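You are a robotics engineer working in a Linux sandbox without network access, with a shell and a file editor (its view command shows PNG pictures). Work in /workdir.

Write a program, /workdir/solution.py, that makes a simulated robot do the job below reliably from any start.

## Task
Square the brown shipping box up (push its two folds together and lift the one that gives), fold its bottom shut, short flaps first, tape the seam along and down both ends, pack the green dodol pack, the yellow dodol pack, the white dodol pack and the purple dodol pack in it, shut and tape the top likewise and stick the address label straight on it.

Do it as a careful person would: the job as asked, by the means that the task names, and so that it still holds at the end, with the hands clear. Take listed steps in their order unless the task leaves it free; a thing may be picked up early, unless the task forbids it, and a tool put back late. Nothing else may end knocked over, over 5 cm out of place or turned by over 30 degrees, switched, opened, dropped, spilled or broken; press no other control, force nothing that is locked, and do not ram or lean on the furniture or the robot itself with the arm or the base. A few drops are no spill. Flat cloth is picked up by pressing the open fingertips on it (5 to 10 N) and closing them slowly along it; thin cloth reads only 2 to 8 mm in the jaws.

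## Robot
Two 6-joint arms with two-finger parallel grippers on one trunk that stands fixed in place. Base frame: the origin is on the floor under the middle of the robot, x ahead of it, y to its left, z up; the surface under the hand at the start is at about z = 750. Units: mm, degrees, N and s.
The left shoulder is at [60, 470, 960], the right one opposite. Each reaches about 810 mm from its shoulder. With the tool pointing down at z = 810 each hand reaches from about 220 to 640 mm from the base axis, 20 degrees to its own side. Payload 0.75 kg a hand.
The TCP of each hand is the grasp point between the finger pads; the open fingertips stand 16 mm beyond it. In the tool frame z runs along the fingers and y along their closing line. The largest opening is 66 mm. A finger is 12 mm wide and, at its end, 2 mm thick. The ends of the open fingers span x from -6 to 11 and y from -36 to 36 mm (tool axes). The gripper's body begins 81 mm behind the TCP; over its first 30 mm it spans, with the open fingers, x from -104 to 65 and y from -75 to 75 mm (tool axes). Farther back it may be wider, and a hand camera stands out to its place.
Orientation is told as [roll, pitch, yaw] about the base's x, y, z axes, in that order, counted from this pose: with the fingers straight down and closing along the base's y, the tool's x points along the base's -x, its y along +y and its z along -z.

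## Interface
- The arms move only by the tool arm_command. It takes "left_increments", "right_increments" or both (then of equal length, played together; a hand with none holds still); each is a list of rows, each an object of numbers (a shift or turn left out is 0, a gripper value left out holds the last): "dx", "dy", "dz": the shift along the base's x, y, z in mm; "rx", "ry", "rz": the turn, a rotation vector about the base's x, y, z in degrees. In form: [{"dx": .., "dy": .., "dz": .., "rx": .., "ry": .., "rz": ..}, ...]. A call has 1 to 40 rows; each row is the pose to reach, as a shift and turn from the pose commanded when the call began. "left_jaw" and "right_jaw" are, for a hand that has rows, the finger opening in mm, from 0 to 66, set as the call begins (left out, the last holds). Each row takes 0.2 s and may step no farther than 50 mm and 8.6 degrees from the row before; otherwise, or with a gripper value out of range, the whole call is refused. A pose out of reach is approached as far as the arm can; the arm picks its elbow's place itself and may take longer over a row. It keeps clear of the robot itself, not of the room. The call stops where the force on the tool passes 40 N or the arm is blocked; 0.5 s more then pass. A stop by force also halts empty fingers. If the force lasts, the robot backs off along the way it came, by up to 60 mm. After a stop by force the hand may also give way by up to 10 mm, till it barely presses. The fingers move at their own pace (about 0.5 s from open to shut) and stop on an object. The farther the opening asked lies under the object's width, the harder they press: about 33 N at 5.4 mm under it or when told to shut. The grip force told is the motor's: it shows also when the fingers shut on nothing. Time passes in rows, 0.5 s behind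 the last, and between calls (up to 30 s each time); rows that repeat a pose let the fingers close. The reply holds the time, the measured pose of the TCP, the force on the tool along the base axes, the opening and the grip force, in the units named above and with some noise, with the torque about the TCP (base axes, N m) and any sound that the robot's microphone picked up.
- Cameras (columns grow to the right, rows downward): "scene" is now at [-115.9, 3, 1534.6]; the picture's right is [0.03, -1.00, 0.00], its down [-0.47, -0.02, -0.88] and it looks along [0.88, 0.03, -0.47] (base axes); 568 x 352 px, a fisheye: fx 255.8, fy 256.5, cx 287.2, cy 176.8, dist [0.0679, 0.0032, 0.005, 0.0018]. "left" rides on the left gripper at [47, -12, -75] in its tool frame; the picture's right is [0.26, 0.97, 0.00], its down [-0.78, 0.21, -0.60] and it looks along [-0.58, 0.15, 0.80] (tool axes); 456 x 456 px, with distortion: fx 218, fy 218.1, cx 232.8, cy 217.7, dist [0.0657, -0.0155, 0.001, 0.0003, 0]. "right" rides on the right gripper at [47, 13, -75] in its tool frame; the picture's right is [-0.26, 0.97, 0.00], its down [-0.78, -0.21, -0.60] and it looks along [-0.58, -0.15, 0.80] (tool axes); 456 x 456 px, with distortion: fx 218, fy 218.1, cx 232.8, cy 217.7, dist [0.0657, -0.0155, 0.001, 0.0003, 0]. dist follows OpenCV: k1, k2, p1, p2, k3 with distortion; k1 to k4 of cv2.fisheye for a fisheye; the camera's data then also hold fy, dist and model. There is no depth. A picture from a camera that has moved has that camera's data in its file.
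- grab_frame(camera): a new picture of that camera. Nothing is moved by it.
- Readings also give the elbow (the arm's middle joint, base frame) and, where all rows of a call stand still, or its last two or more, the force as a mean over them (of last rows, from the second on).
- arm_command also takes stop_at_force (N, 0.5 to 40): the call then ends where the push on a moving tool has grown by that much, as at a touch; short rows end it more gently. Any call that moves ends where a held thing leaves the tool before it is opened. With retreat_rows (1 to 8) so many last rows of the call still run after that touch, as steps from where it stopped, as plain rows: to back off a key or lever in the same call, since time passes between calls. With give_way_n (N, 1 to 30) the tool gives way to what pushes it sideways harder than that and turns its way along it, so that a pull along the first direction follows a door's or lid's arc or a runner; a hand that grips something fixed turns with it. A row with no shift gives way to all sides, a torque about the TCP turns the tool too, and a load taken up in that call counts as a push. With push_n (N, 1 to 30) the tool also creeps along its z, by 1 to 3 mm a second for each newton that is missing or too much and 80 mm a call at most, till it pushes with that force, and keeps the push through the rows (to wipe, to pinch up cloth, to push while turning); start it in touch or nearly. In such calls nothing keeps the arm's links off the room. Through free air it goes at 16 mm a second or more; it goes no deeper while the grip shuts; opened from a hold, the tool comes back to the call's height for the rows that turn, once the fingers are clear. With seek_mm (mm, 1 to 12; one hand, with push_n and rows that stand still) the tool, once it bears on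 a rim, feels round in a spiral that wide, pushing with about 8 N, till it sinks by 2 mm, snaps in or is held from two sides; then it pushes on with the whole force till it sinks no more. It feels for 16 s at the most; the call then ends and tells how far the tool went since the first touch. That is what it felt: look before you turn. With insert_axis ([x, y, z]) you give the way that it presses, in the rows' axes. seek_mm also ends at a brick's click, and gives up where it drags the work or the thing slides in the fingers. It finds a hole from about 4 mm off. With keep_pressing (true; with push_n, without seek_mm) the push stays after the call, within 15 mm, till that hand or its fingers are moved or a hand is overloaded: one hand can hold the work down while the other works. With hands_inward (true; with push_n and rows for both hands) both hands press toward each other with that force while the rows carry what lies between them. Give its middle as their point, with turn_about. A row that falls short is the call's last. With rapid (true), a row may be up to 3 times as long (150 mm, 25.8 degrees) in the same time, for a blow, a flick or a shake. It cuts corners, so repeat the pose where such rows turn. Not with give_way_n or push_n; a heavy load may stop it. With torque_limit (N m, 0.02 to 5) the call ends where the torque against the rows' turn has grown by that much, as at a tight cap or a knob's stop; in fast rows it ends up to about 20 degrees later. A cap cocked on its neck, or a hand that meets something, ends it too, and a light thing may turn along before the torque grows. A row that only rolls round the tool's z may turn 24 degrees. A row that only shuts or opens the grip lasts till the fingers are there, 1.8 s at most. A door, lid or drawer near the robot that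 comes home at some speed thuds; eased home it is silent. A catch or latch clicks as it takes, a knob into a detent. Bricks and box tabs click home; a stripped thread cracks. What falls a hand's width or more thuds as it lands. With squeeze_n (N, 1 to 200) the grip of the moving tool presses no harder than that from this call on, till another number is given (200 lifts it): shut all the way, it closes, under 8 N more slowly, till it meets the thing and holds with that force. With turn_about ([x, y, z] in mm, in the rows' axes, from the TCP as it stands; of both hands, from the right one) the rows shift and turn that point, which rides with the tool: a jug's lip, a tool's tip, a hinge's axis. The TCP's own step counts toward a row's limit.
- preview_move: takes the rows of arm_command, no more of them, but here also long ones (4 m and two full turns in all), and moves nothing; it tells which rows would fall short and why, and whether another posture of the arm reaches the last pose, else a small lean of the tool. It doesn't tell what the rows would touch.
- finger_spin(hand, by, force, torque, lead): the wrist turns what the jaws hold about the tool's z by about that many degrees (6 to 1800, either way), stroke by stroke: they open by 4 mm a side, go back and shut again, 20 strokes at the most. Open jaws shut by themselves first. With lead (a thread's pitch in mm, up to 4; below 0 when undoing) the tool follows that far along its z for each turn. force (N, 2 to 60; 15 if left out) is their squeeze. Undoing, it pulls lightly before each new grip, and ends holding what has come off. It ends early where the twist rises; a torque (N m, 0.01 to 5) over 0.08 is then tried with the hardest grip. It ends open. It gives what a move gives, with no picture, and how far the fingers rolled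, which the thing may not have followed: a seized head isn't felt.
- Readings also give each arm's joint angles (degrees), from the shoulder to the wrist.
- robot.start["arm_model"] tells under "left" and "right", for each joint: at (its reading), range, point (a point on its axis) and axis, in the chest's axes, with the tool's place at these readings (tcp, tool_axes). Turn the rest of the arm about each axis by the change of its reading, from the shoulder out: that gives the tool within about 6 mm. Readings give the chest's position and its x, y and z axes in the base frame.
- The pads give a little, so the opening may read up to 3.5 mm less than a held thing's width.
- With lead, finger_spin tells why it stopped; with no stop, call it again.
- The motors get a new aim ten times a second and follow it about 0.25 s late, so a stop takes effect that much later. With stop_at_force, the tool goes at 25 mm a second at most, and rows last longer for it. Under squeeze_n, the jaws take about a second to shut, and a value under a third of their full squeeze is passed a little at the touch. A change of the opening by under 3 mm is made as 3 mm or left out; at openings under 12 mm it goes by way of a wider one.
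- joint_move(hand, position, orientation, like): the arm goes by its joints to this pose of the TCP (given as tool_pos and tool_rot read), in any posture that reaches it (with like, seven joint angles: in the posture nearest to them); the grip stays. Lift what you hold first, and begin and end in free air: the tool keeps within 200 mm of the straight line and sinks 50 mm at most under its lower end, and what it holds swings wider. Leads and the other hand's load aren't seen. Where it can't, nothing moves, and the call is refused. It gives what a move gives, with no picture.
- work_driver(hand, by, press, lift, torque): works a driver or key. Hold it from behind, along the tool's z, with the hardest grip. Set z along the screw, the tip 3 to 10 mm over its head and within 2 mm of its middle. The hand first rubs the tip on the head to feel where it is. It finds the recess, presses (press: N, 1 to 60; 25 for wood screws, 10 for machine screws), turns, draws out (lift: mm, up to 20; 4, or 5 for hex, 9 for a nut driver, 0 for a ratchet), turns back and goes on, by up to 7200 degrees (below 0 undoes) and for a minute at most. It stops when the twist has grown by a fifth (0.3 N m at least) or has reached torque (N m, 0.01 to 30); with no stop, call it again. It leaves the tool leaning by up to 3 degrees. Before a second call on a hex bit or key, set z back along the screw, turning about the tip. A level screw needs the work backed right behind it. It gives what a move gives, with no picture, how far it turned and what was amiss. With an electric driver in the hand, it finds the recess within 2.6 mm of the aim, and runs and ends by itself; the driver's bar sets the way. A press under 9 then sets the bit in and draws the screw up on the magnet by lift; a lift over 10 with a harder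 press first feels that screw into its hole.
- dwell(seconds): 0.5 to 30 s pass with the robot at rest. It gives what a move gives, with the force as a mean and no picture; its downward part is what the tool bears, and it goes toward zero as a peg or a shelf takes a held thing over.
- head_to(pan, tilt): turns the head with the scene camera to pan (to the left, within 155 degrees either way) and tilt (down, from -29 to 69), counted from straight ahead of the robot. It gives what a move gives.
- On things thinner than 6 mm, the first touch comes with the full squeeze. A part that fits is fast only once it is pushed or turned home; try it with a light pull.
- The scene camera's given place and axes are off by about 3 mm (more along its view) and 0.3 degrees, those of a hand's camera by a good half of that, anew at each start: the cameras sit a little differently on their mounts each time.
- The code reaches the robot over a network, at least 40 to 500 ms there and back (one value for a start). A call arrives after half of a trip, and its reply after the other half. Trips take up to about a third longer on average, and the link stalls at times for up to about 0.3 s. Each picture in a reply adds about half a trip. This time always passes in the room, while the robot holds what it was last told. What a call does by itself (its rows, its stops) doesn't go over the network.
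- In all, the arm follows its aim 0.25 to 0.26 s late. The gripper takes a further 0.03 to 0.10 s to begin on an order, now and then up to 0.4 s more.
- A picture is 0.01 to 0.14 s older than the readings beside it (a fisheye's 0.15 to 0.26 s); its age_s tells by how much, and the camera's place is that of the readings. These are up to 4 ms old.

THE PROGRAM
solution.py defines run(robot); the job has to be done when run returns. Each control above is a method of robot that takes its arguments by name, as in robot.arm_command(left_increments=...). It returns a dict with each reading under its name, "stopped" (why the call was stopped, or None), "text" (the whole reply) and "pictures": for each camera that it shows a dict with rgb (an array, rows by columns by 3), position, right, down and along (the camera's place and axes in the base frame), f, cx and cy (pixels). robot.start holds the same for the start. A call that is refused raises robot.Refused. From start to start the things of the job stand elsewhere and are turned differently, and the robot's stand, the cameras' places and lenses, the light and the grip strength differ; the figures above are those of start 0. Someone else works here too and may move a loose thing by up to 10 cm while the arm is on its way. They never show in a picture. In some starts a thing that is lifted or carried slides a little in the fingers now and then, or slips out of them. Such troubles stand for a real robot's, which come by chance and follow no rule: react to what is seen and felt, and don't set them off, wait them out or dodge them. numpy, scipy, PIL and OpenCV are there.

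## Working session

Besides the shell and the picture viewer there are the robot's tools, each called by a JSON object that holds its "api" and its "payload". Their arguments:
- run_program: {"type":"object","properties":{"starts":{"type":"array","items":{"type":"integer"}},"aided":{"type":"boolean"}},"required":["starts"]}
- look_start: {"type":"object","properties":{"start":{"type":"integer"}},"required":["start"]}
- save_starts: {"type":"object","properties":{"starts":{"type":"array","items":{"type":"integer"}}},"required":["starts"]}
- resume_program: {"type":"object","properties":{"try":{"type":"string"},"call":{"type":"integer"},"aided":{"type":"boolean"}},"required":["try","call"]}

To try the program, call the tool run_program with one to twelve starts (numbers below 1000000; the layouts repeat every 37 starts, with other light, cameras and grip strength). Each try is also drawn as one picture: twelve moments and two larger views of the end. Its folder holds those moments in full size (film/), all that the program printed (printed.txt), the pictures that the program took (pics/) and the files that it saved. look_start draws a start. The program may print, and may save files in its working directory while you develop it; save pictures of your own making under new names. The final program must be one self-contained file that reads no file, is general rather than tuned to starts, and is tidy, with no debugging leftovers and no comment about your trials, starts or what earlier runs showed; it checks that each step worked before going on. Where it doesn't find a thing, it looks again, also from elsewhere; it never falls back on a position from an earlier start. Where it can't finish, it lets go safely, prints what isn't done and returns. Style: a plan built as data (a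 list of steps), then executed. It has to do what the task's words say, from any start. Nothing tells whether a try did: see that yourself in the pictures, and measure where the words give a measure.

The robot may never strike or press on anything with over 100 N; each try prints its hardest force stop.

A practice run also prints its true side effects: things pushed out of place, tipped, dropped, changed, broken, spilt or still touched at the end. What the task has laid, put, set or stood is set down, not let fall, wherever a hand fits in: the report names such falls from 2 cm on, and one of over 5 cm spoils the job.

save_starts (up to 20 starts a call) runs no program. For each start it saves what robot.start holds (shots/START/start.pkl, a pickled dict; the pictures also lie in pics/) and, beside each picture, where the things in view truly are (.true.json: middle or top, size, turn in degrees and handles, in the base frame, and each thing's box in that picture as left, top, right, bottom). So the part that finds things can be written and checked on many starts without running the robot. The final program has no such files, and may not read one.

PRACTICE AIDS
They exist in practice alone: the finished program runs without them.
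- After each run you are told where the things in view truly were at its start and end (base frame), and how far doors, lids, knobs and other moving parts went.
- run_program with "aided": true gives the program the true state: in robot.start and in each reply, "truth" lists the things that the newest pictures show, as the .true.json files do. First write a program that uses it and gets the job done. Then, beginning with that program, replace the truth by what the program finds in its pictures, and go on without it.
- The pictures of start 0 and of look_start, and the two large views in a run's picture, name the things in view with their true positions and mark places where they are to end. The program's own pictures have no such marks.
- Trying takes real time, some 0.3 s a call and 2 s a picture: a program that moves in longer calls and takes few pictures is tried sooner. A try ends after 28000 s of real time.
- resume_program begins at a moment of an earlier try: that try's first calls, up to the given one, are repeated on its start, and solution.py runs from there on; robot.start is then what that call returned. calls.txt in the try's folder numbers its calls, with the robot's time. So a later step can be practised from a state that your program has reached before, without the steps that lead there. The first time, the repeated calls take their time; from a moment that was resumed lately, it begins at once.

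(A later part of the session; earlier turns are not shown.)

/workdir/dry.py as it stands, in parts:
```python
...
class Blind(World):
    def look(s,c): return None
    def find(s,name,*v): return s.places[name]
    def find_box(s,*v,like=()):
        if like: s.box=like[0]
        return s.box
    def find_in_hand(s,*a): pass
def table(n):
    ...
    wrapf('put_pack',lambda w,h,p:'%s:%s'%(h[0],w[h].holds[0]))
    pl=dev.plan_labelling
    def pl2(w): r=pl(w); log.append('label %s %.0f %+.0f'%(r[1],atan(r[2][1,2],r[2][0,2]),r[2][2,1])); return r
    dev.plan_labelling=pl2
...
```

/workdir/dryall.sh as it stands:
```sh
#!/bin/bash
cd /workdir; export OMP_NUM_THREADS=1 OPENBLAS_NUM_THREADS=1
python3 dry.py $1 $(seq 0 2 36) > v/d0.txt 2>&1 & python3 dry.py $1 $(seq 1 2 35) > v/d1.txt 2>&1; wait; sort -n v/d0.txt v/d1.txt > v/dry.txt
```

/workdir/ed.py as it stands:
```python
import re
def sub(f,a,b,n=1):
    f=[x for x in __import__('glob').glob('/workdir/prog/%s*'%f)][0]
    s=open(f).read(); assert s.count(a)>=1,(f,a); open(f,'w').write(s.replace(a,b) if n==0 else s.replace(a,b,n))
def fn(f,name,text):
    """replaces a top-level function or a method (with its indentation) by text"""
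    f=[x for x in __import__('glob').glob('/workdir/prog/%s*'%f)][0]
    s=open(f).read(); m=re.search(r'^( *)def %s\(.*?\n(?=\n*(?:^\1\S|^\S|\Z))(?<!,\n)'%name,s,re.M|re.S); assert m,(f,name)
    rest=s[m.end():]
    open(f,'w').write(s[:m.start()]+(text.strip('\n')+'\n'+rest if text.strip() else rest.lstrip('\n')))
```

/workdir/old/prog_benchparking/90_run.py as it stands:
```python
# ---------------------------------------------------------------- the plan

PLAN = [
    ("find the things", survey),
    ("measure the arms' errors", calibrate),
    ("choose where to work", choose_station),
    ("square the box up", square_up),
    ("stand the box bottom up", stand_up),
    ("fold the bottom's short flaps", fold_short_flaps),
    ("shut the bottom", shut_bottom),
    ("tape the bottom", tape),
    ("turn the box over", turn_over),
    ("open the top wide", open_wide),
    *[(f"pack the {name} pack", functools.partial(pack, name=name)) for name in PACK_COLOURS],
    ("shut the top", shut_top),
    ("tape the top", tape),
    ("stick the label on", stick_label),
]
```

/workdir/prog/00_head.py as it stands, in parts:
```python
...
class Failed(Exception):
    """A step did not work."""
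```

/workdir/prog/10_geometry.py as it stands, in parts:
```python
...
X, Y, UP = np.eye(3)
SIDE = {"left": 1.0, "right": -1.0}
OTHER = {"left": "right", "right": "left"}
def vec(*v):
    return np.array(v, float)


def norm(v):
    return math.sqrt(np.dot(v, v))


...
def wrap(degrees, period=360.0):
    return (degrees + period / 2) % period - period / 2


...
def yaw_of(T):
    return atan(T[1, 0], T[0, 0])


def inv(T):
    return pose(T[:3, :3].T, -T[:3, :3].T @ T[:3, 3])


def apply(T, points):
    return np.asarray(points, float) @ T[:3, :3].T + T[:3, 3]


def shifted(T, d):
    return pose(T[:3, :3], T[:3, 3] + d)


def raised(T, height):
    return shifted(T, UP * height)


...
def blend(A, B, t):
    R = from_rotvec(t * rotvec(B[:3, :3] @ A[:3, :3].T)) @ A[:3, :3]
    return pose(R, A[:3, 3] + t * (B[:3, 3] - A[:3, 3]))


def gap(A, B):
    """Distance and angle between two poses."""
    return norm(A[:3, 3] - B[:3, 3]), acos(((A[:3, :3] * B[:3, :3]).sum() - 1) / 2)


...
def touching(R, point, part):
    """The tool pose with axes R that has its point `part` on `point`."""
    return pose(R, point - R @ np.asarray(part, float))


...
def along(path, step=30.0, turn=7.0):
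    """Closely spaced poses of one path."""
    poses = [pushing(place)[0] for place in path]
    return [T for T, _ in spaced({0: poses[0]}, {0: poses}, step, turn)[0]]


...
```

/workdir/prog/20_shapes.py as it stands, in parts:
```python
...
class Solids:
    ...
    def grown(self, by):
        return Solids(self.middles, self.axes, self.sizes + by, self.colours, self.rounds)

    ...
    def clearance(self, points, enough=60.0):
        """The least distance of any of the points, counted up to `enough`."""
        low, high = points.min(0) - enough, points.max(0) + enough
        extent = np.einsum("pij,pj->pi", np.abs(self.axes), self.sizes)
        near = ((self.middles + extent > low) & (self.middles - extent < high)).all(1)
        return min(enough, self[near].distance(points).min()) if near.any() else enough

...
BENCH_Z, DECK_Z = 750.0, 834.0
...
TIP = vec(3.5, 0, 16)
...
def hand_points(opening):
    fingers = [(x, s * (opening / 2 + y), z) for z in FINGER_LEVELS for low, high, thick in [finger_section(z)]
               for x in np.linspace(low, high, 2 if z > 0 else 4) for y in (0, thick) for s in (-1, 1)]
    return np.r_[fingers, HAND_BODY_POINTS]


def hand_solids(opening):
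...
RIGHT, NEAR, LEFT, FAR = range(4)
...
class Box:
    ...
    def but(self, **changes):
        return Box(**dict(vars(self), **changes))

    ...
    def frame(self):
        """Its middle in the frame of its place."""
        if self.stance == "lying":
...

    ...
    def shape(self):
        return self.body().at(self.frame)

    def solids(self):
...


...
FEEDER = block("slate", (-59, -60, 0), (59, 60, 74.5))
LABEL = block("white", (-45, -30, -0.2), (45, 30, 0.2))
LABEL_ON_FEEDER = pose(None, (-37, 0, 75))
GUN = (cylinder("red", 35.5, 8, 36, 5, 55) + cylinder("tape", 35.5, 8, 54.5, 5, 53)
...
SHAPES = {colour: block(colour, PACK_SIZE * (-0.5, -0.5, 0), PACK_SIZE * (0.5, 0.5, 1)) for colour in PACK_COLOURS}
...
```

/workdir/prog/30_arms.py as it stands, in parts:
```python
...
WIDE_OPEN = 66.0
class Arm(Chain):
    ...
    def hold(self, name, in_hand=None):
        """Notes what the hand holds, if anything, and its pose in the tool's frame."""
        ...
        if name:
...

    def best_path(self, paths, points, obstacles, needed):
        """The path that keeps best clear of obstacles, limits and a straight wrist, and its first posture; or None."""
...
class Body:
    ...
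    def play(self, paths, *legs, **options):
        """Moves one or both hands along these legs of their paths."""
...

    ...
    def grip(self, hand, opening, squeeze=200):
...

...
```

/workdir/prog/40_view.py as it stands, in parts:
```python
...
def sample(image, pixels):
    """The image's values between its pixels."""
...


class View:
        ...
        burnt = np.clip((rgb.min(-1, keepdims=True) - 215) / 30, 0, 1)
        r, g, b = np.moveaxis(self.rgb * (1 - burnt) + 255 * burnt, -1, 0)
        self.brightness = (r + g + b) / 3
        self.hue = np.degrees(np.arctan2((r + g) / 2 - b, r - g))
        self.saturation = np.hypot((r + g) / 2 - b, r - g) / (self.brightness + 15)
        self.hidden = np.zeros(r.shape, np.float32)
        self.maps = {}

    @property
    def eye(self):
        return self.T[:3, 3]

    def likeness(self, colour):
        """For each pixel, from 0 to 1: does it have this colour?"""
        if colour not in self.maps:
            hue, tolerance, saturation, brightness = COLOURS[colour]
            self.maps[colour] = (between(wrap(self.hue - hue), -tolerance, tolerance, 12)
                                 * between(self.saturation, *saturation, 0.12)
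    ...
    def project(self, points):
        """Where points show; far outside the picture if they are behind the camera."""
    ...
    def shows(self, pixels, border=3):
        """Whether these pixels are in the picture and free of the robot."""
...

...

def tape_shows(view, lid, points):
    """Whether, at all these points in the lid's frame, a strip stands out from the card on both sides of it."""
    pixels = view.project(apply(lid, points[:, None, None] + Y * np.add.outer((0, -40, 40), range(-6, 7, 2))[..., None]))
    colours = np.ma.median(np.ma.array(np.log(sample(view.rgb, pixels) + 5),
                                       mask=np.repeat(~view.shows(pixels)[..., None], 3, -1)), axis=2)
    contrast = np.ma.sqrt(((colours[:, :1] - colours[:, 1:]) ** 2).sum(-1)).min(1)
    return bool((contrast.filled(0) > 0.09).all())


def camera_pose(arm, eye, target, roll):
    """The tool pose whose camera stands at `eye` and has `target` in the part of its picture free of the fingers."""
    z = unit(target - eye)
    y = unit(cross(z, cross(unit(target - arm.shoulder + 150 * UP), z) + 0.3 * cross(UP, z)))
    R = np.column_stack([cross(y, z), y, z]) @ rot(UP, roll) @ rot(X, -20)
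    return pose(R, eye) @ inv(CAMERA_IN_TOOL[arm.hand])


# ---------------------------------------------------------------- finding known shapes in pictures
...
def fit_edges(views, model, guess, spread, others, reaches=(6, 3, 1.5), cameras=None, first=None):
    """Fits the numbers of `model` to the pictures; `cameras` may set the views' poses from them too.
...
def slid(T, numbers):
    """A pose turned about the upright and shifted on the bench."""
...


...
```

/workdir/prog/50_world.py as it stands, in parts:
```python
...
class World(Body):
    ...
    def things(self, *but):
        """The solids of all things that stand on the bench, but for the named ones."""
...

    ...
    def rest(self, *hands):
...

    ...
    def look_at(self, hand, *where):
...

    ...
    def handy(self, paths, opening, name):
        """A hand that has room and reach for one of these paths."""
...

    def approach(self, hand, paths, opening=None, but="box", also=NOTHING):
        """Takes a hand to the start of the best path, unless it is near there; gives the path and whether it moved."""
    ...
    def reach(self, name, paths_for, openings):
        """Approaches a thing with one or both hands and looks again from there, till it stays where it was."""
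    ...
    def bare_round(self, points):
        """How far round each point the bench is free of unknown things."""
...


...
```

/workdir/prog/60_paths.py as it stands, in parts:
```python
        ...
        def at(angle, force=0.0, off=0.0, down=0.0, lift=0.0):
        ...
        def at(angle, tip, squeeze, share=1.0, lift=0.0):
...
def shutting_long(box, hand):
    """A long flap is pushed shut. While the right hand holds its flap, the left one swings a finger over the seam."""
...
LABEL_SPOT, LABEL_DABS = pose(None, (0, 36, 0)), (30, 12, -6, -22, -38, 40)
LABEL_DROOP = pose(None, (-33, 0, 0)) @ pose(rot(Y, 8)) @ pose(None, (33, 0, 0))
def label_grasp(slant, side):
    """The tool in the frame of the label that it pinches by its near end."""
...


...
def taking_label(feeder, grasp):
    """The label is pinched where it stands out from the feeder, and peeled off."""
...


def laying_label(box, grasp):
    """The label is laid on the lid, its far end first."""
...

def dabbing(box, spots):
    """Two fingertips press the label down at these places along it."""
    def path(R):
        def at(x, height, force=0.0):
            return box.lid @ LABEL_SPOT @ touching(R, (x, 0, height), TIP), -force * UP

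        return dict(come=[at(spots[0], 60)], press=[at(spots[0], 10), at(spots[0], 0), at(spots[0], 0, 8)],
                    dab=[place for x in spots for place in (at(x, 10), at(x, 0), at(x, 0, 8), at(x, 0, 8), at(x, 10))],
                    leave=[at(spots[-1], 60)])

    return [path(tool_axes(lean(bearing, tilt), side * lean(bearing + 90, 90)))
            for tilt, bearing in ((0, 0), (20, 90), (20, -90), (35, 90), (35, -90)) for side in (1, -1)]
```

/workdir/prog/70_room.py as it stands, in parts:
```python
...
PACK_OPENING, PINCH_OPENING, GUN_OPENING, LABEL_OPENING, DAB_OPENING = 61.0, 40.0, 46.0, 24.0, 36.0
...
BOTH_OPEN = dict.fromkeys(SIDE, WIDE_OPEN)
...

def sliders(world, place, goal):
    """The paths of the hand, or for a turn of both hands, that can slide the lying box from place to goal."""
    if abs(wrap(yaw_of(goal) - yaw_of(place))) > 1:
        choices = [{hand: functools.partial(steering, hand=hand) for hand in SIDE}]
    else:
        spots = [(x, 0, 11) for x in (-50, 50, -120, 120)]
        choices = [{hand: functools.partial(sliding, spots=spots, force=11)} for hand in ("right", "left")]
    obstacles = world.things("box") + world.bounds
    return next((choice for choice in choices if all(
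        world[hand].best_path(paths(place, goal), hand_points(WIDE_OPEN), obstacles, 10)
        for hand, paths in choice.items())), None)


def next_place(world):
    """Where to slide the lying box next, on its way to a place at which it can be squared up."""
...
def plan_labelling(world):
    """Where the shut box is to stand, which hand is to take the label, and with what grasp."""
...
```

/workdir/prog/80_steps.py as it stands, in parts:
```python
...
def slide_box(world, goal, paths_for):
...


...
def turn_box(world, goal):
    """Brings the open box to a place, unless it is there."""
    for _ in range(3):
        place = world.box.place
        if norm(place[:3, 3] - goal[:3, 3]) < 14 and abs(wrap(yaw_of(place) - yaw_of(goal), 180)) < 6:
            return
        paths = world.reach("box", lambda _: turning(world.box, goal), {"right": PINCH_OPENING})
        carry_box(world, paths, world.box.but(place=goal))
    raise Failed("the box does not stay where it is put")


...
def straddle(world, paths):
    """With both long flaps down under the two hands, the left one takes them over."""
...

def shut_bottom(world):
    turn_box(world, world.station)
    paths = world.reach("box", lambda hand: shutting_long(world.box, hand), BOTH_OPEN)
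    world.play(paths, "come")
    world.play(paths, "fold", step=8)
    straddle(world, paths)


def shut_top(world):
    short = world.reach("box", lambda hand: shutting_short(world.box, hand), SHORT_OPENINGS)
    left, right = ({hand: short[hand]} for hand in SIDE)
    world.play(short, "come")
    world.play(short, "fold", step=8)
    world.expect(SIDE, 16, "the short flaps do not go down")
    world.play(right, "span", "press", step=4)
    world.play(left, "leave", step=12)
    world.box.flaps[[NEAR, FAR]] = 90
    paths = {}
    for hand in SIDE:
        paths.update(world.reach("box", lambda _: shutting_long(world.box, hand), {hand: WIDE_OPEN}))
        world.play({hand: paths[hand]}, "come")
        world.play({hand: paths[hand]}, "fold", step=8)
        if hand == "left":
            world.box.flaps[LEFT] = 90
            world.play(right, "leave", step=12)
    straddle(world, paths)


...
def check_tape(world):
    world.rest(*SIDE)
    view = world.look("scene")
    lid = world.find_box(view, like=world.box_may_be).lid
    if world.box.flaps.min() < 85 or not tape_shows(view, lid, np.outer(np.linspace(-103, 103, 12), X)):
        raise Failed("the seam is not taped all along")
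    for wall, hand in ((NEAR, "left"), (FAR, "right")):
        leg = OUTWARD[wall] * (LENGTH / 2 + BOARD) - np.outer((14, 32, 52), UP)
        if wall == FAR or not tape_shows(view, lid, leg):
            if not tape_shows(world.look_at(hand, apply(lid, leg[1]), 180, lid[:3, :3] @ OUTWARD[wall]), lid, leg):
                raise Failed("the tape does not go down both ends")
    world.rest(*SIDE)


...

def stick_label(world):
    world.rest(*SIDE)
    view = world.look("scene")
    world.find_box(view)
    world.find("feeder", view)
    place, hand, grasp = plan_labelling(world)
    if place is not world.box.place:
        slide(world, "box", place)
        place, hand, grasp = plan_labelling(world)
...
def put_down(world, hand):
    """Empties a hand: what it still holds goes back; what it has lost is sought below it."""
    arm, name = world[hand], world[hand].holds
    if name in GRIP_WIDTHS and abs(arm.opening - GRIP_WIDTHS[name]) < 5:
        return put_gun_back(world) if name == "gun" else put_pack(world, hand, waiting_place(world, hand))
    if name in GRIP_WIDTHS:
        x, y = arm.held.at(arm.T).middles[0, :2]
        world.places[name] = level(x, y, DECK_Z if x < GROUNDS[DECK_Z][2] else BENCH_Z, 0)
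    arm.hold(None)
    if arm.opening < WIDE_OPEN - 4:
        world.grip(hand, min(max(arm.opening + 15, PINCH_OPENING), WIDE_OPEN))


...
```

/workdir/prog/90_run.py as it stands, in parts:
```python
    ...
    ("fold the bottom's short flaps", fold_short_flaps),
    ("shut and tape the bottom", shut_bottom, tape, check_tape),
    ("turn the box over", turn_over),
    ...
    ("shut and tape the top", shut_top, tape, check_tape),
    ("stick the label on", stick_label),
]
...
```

```bash
cd /workdir; python3 - <<'E'
from ed import *
fn('40','tape_shows','''def tape_shows(view, lid, points):
    """Whether, at all these points in the lid's frame, a strip stands out from the card on both sides of it."""
    across = np.add.outer((0, -40, 40), range(-6, 7, 2))[..., None] * Y
    pixels = view.project(apply(lid, points[:, None, None] + across))
    colours = np.ma.array(np.log(sample(view.rgb, pixels) + 5), mask=np.repeat(~view.shows(pixels)[..., None], 3, -1))
    strip, *flanks = np.moveaxis(np.ma.median(colours, axis=2), 1, 0)
    change = np.ma.array([strip - flank for flank in flanks])
    contrast = ((change - 0.6 * change.mean(-1, keepdims=True)) ** 2).sum(-1).min(0) ** 0.5
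    return bool((contrast.filled(0) > 0.065).all())


def share_of(view, colour, points):
    """What part of these points, as far as they show, has this colour."""
    pixels = view.project(points)
    shown = view.shows(pixels)
    return sample(view.likeness(colour), pixels)[shown].sum() / max(shown.sum(), len(points) / 4)
''')
sub('20','''    @property
    def looseness(self):''','''    def sprung(self, walls, angles):
        """The box with the flaps of these walls at any of these angles."""
        choices = [angles if wall in walls else [angle] for wall, angle in enumerate(self.flaps)]
        return [self.but(flaps=flaps) for flaps in itertools.product(*choices)]

    @property
    def looseness(self):''')
fn('70','sliders','''def sliders(world, place, goal):
    """The paths of the hand, or for a turn of both hands, that can slide the box from place to goal; or None."""
    if abs(wrap(yaw_of(goal) - yaw_of(place))) > 1:
        choices = [{hand: functools.partial(steering, hand=hand) for hand in SIDE}]
    else:
        spots, force = [(x, 0, 11) for x in (-50, 50, -120, 120)], 11
        if world.box.stance != "lying":
            spots, force = [(x, 0, world.box.lid[2, 3] - BENCH_Z) for x in (0, -30)], 16
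        choices = [{hand: functools.partial(sliding, spots=spots, force=force)} for hand in ("right", "left")]
    obstacles = world.things("box") + world.bounds
    return next((choice for choice in choices if all(
        world[hand].best_path(paths(place, goal), hand_points(WIDE_OPEN), obstacles, 10)
        for hand, paths in choice.items())), None)
''')
fn('70','plan_labelling','''def plan_labelling(world, box, spare):
    """The hand and the grasp with which the label can be taken and laid on this box; or None."""
    feeder, fixed, points = world.places["feeder"], world.things("box"), hand_points(LABEL_OPENING)
    for slant, hand, side in itertools.product((0, -20, 20, -35, 35), SIDE, (1, -1)):
        arm, helper, grasp = world[hand], world[OTHER[hand]], label_grasp(slant, side)
        laying = laying_label(box, grasp)
        if (arm.best_path([taking_label(feeder, grasp)], points, box.solids() + world.bounds, 8 + spare)
                and arm.best_path([laying], points, fixed + world.bounds, 8 + spare)
                and helper.best_path(dabbing(box.lid @ LABEL_SPOT, LABEL_DABS[:1]), hand_points(DAB_OPENING),
                                     fixed + hand_solids(LABEL_OPENING).at(laying["ease"][0]), 12)):
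            return hand, grasp
    return None


def labelling_place(world):
    """The nearest place for the shut box at which the label can be brought onto it."""
    here, fixed, outline = world.box.place, world.things("box"), world.box.shape().points(40)
    goals = [shifted(here, (x, y, 0)) for x in range(-40, 41, 20) for y in range(-200, 201, 20)]
    for goal in sorted(goals, key=lambda goal: gap(here, goal)[0]):
        way = np.concatenate([apply(place, outline) for place in along([blend(here, goal, 0.3), goal])])
        if (fixed.clearance(way) > 20 and world.bare_round(apply(goal, outline)).min() > 0
                and plan_labelling(world, world.box.but(place=goal), 10) and sliders(world, here, goal)):
            return goal
    raise Failed("neither hand can bring the label onto the box")
''')
sub('60','''def dabbing(box, spots):''','''def dabbing(label, spots):''')
sub('60','box.lid @ LABEL_SPOT @ touching(R, (x, 0, height), TIP)','label @ touching(R, (x, 0, height), TIP)')
fn('80','stick_label','''def take_label(world):
    """Peels the label off the feeder, unless that is done."""
    world.rest(*SIDE)
    view = world.look("scene")
    world.find_box(view)
    world.find("feeder", view)
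    if share_of(view, "white", apply(world.places["feeder"] @ LABEL_ON_FEEDER, LABEL_POINTS)) < 0.3:
        return
    for arm in world.arms.values():
        arm.hold(None)
    world.shapes["feeder"] = SHAPES["feeder"]
    for _ in range(4):
        if plan := plan_labelling(world, world.box, 0):
            break
        goal = labelling_place(world)
        slide_box(world, goal, sliders(world, world.box.place, goal))
    else:
        raise Failed("the box does not stay where it is put")
    hand, grasp = plan
    paths = world.reach("feeder", lambda _: [taking_label(world.places["feeder"], grasp)], {hand: LABEL_OPENING})
    world.play(paths, "come", "grasp", step=8)
    world.grip(hand, 0)
    world[hand].hold("label", inv(grasp) @ LABEL_DROOP)
    world.shapes["feeder"] = FEEDER
    world.play(paths, "peel", step=5, turn=3)


def lay_label(world):
    """The hand that holds the label lays it on the lid, and lets go while the other one presses it on."""
    for hand in [hand for hand in SIDE if world[hand].holds == "label"]:
        arm, helper = world[hand], OTHER[hand]

        def paths(_):
            return [laying_label(world.box, LABEL_DROOP @ inv(arm.in_hand))]

        world.reach("box", paths, {hand: None})
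        view = world.look_at(helper, apply(arm.T, TIP + 30 * UP), 230)
        world.find_in_hand(hand, world.look("scene"), view)
        world.find_box(world.look("scene"), view)
        laying = {hand: world.approach(hand, paths(hand))[0]}
        world.play(laying, "come", step=10)
        world.play(laying, "lay", step=4)
        arm.hold(None)
        dabs = dabbing(world.box.lid @ LABEL_SPOT, LABEL_DABS[:1])
        pressing = {helper: world.approach(helper, dabs, DAB_OPENING, also=arm.solids().grown(6))[0]}
        world.play(pressing, "come", "press", step=5)
        world.play(laying, "ease", jaws={hand: 12}, hold=3)
        world.play(laying, "leave", step=3)
        world.play(laying, "away", step=15)
        world.play(pressing, "leave", step=10)


def find_label(world):
    """Where the label lies on the lid, in the lid's frame."""
    world.rest(*SIDE)
    views = [world.look("scene")]
    lid = world.find_box(*views).lid
    hand = min(SIDE, key=lambda hand: norm(world[hand].shoulder - lid[:3, 3]))
    views.append(world.look_at(hand, apply(lid, LABEL_SPOT[:3, 3]), 240))
    numbers, counts = fit_edges(views, lambda p: LABEL.at(lid @ slid(raised(LABEL_SPOT, 0.5), p)), np.zeros(3),
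                                (15, 15, 10), world.things(), (16, 8, 4, 2))
    if counts[:, 1].sum() < max(10, 0.3 * counts[:, 0].sum()):
        raise Failed("the label is not on the lid")
    return slid(LABEL_SPOT, numbers)


def press_label(world):
    spot = find_label(world)
    hand = world.handy(dabbing(world.box.lid @ spot, LABEL_DABS), DAB_OPENING, "box")
    world.rest(OTHER[hand])
    paths = world.reach("box", lambda _: dabbing(world.box.lid @ spot, LABEL_DABS), {hand: DAB_OPENING})
    world.play(paths, "come", "dab", step=6)
    world.play(paths, "leave", step=15)
    askew = yaw_of(find_label(world))
    world.rest(*SIDE)
    if abs(askew) > 6:
        print(f"The label sticks {askew:.0f} degrees askew.")
''')
sub('20','LABEL_ON_FEEDER = ','LABEL_POINTS = LABEL.grown(vec(-6, -6, 0)).points(8)\nLABEL_ON_FEEDER = ')
sub('90','''    ("stick the label on", stick_label),''','''    ("lay the label on the lid", take_label, lay_label),
    ("press the label down", press_label),''')
sub('80','''    arm, name = world[hand], world[hand].holds
''','''    arm, name = world[hand], world[hand].holds
    if name == "label":
        return
''')
sub('80','yaw_of(goal), 180)) < 6','yaw_of(goal), 180)) < 4')
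sub('80','''    turn_box(world, world.station)
    paths = world.reach("box", lambda hand: shutting_long(world.box, hand), BOTH_OPEN)
    world.play(paths, "come")
    world.play(paths, "fold", step=8)
    straddle(world, paths)
''','''    if world.box.flaps[[LEFT, RIGHT]].max() < 20:
        turn_box(world, world.station)
    paths = world.reach("box", lambda hand: shutting_long(world.box, hand), BOTH_OPEN)
    world.box_may_be = world.box.sprung((LEFT, RIGHT), (90, 55, 25, 0))
    world.play(paths, "come")
    world.play(paths, "fold", step=8)
    straddle(world, paths)
''')
sub('80','def shut_bottom(world):','def shut_long_flaps(world):')
sub('90','shut_bottom, tape','shut_long_flaps, tape')
sub('80','''def shut_top(world):
''','''def shut_top(world):
    if world.box.flaps[[LEFT, RIGHT]].min() > 35:
        return shut_long_flaps(world)
''')
sub('80','''    world.box.flaps[[NEAR, FAR]] = 90
    paths = {}
''','''    world.box.flaps[[NEAR, FAR]] = 90
    world.box_may_be = world.box.sprung((LEFT, RIGHT), (90, 55, 25, -10))
    paths = {}
''')
sub('80','''    lid = world.find_box(view, like=world.box_may_be).lid
''','''    lid = world.find_box(view, like=world.box.sprung((LEFT, RIGHT), (90, 55))).lid
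''')
E
sed -i 's/^    def find_in_hand(s,\*a): pass/    def find_in_hand(s,*a): pass\ndev.tape_shows=lambda *a: True; dev.share_of=lambda *a: 1.0; dev.fit_edges=lambda v,m,g,*a: (g,np.array([[50,50]]))/' dry.py
sed -i "s/def pl2(w): r=pl(w); log.append('label %s %.0f %+.0f'%(r\[1\],atan(r\[2\]\[1,2\],r\[2\]\[0,2\]),r\[2\]\[2,1\])); return r/def pl2(w,b,s):\n        r=pl(w,b,s)\n        if r and not s: log.append('label %s %.0f %+.0f'%(r[0],atan(r[1][1,2],r[1][0,2]),r[1][2,1]))\n        return r/" dry.py
time ./dryall.sh; cut -c1-230 v/dry.txt | sed 's/ l:. l:. l:. l:.//'
```

```text
0 st 385,-40 R 422,-262,-73>405,-220,-73 sq 390,-172,-73 label left -20 -1 t1184 cpu9
1 st 385,-40 R 435,-176,-102>435,-120,-102 sq 435,-120,-102 label left 0 +1 t1193 cpu7
2 st 370,-45 R 440,-277,-90>405,-260,-90 sq 405,-235,-90 label left -35 -1 t1183 cpu8
3 st 385,-40 R 490,-177,-90>450,-120,-90 sq 450,-120,-90 label left 0 +1 t1194 cpu8
4 st 385,-40 R 490,-177,-90>480,-200,-90 sq 480,-200,-90 label left 0 +1 t1194 cpu7
5 st 385,-40 R 440,-177,-90>390,-140,-90 sq 390,-140,-90 label left 0 -1 t1181 cpu8
6 st 385,-40 R 456,-292,-121>420,-260,-121 LR 420,-260,-121>420,-260,-90 R 420,-260,-90>420,-220,-90 sq 420,-220,-90 label left 0 +1 t1239 cpu10
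7 st 385,-40 R 430,-160,-77>405,-60,-77 sq 405,-60,-77 label left 0 +1 t1204 cpu9
8 st 385,-40 R 504,-154,-67>450,-80,-67 sq 430,-34,-67 label left 0 +1 t1207 cpu8
9 st 385,-40 R 444,-295,-93>435,-260,-93 sq 438,-210,-93 label left 0 -1 t1194 cpu7
10 st 385,-40 l:g l:y l:w r:p R 498,-247,-107>420,-200,-107 sq 427,-176,-107 label left 0 +1 t1188 cpu7
11 st 385,-40 R 490,-277,-90>450,-240,-90 sq 450,-215,-90 label left -20 -1 t1190 cpu7
12 st 385,-40 R 440,-206,-98>405,-180,-98 sq 405,-180,-98 label left 0 +1 t1183 cpu7
13 st 385,-40 sq 478,-184,-58 label left 0 -1 t1151 cpu6
14 st 385,-40 R 495,-243,-112>405,-180,-112 sq 405,-180,-112 label left -20 -1 t1203 cpu7
15 st 385,-40 R 496,-171,-82>435,-140,-82 sq 435,-140,-82 label left -20 -1 t1202 cpu8
16 st 385,-40 R 483,-157,-95>450,-120,-95 sq 450,-120,-95 label left 0 +1 t1178 cpu9
17 st 385,-40 R 440,-127,-90>405,-60,-90 sq 405,-60,-90 label left 0 +1 t1202 cpu10
18 st 385,-40 LR 490,-226,-114>490,-226,-90 R 490,-226,-90>465,-220,-90 sq 465,-195,-90 label left -20 +1 t1221 cpu9
19 st 385,-40 l:y l:w l:p slide green 579,98,-106>529,121,-106 l:g R 473,-186,-72>480,-120,-72 sq 465,-72,-72 label left 0 +1 t1218 cpu9
20 st 385,-40 R 438,-89,-85>420,-40,-85 sq 420,-40,-85 label left 0 +1 t1189 cpu8
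21 st 385,-40 R 448,-51,-81>420,-20,-81 sq 420,-20,-81 label left 0 +1 t1215 cpu8
22 st 385,-40 R 383,-104,-87>390,-80,-87 sq 390,-80,-87 R 385,-40,-26>385,-80,-26 label left -35 -1 t1203 cpu7
23 st 370,-45 R 472,-350,-113>405,-280,-113 LR 405,-280,-113>405,-280,-90 sq 405,-255,-90 label right 35 +1 t1248 cpu7
24 st 385,-40 l:g l:y l:w r:p R 491,-244,-118>390,-160,-118 sq 390,-160,-118 label left 0 -1 t1195 cpu7
25 st 385,-40 R 398,-258,-81>390,-220,-81 sq 390,-220,-81 label left 0 -1 t1195 cpu8
26 st 385,-40 R 440,-177,-90>405,-160,-90 sq 405,-160,-90 label left 0 -1 t1181 cpu8
27 st 385,-40 R 502,-184,-97>420,-160,-97 sq 420,-160,-97 label left 0 -1 t1190 cpu9
28 st 385,-40 R 517,-208,-91>450,-140,-91 sq 450,-140,-91 label left -20 +1 t1185 cpu8
29 st 385,-40 sq 490,-77,-90 label left 0 +1 t1167 cpu6
30 st 385,-40 R 450,-219,-65>465,-120,-65 sq 412,-7,-65 label left -20 -1 t1201 cpu9
31 st 385,-40 R 508,-259,-109>390,-220,-109 sq 398,-196,-109 label left 0 +1 t1201 cpu8
32 st 385,-40 R 452,-87,-87>405,-80,-87 sq 405,-80,-87 label left 0 +1 t1174 cpu8
33 st 385,-40 R 448,-190,-111>375,-180,-111 sq 375,-180,-111 label left 0 -1 t1191 cpu8
34 st 385,-40 R 447,-222,-76>390,-120,-76 sq 390,-120,-76 label left -20 +1 t1183 cpu9
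35 st 385,-40 R 453,-133,-81>420,-120,-81 sq 420,-120,-81 label left 0 +1 t1205 cpu7
36 st 355,-65 R 482,-318,-105>420,-280,-105 LR 420,-280,-105>420,-280,-90 R 420,-280,-90>405,-280,-90 sq 405,-255,-90 FAILED shut and tape the top: the left hand has no room or no reach at the box t889 cpu6
real	2m31.852s
user	4m50.232s
sys	0m0.334s
```

```bash
cd /workdir; ls; wc -l prog/*; cat bd.sh; cat dryall.sh
```

```text
__pycache__
at.py
bd.sh
dev.py
dry.py
dryall.sh
ed.py
exp
mk.sh
mont.py
old
pics
prog
runs
shots
solution.py
src
start0
tables.json
tables0.json
v
    17 prog/00_head.py
   251 prog/10_geometry.py
   213 prog/20_shapes.py
   238 prog/30_arms.py
   297 prog/40_view.py
   264 prog/50_world.py
   393 prog/60_paths.py
   184 prog/70_room.py
   431 prog/80_steps.py
    45 prog/90_run.py
   117 prog/95_debug.py
    47 prog/96_devrun.py
  2497 total
#!/bin/bash
# dev build: bd.sh FIRST UPTO [run whose state FIRST is loaded] [extra file]
cd /workdir
{ cat prog/[0-8]*.py prog/90_*.py prog/95_debug.py prog/96_devrun.py
  echo; echo "FIRST, UPTO, VERBOSE, TRIES = $1, $2, ${V:-1}, ${T:-2}"
  if [ -n "$3" ] && [ "$3" != - ]; then printf 'STATE = "/workdir/runs/%s/state%02d.pkl"\n' $3 ${S:-$1}; else echo "STATE = None"; fi
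  [ -n "$4" ] && cat $4; } > solution.py
python3 -m py_compile solution.py && echo built; if [ -n "$3" ] && [ "$3" != - ]; then python3 at.py $3 ${S:-$1}; fi
#!/bin/bash
cd /workdir; export OMP_NUM_THREADS=1 OPENBLAS_NUM_THREADS=1
python3 dry.py $1 $(seq 0 2 36) > v/d0.txt 2>&1 & python3 dry.py $1 $(seq 1 2 35) > v/d1.txt 2>&1; wait; sort -n v/d0.txt v/d1.txt > v/dry.txt
```

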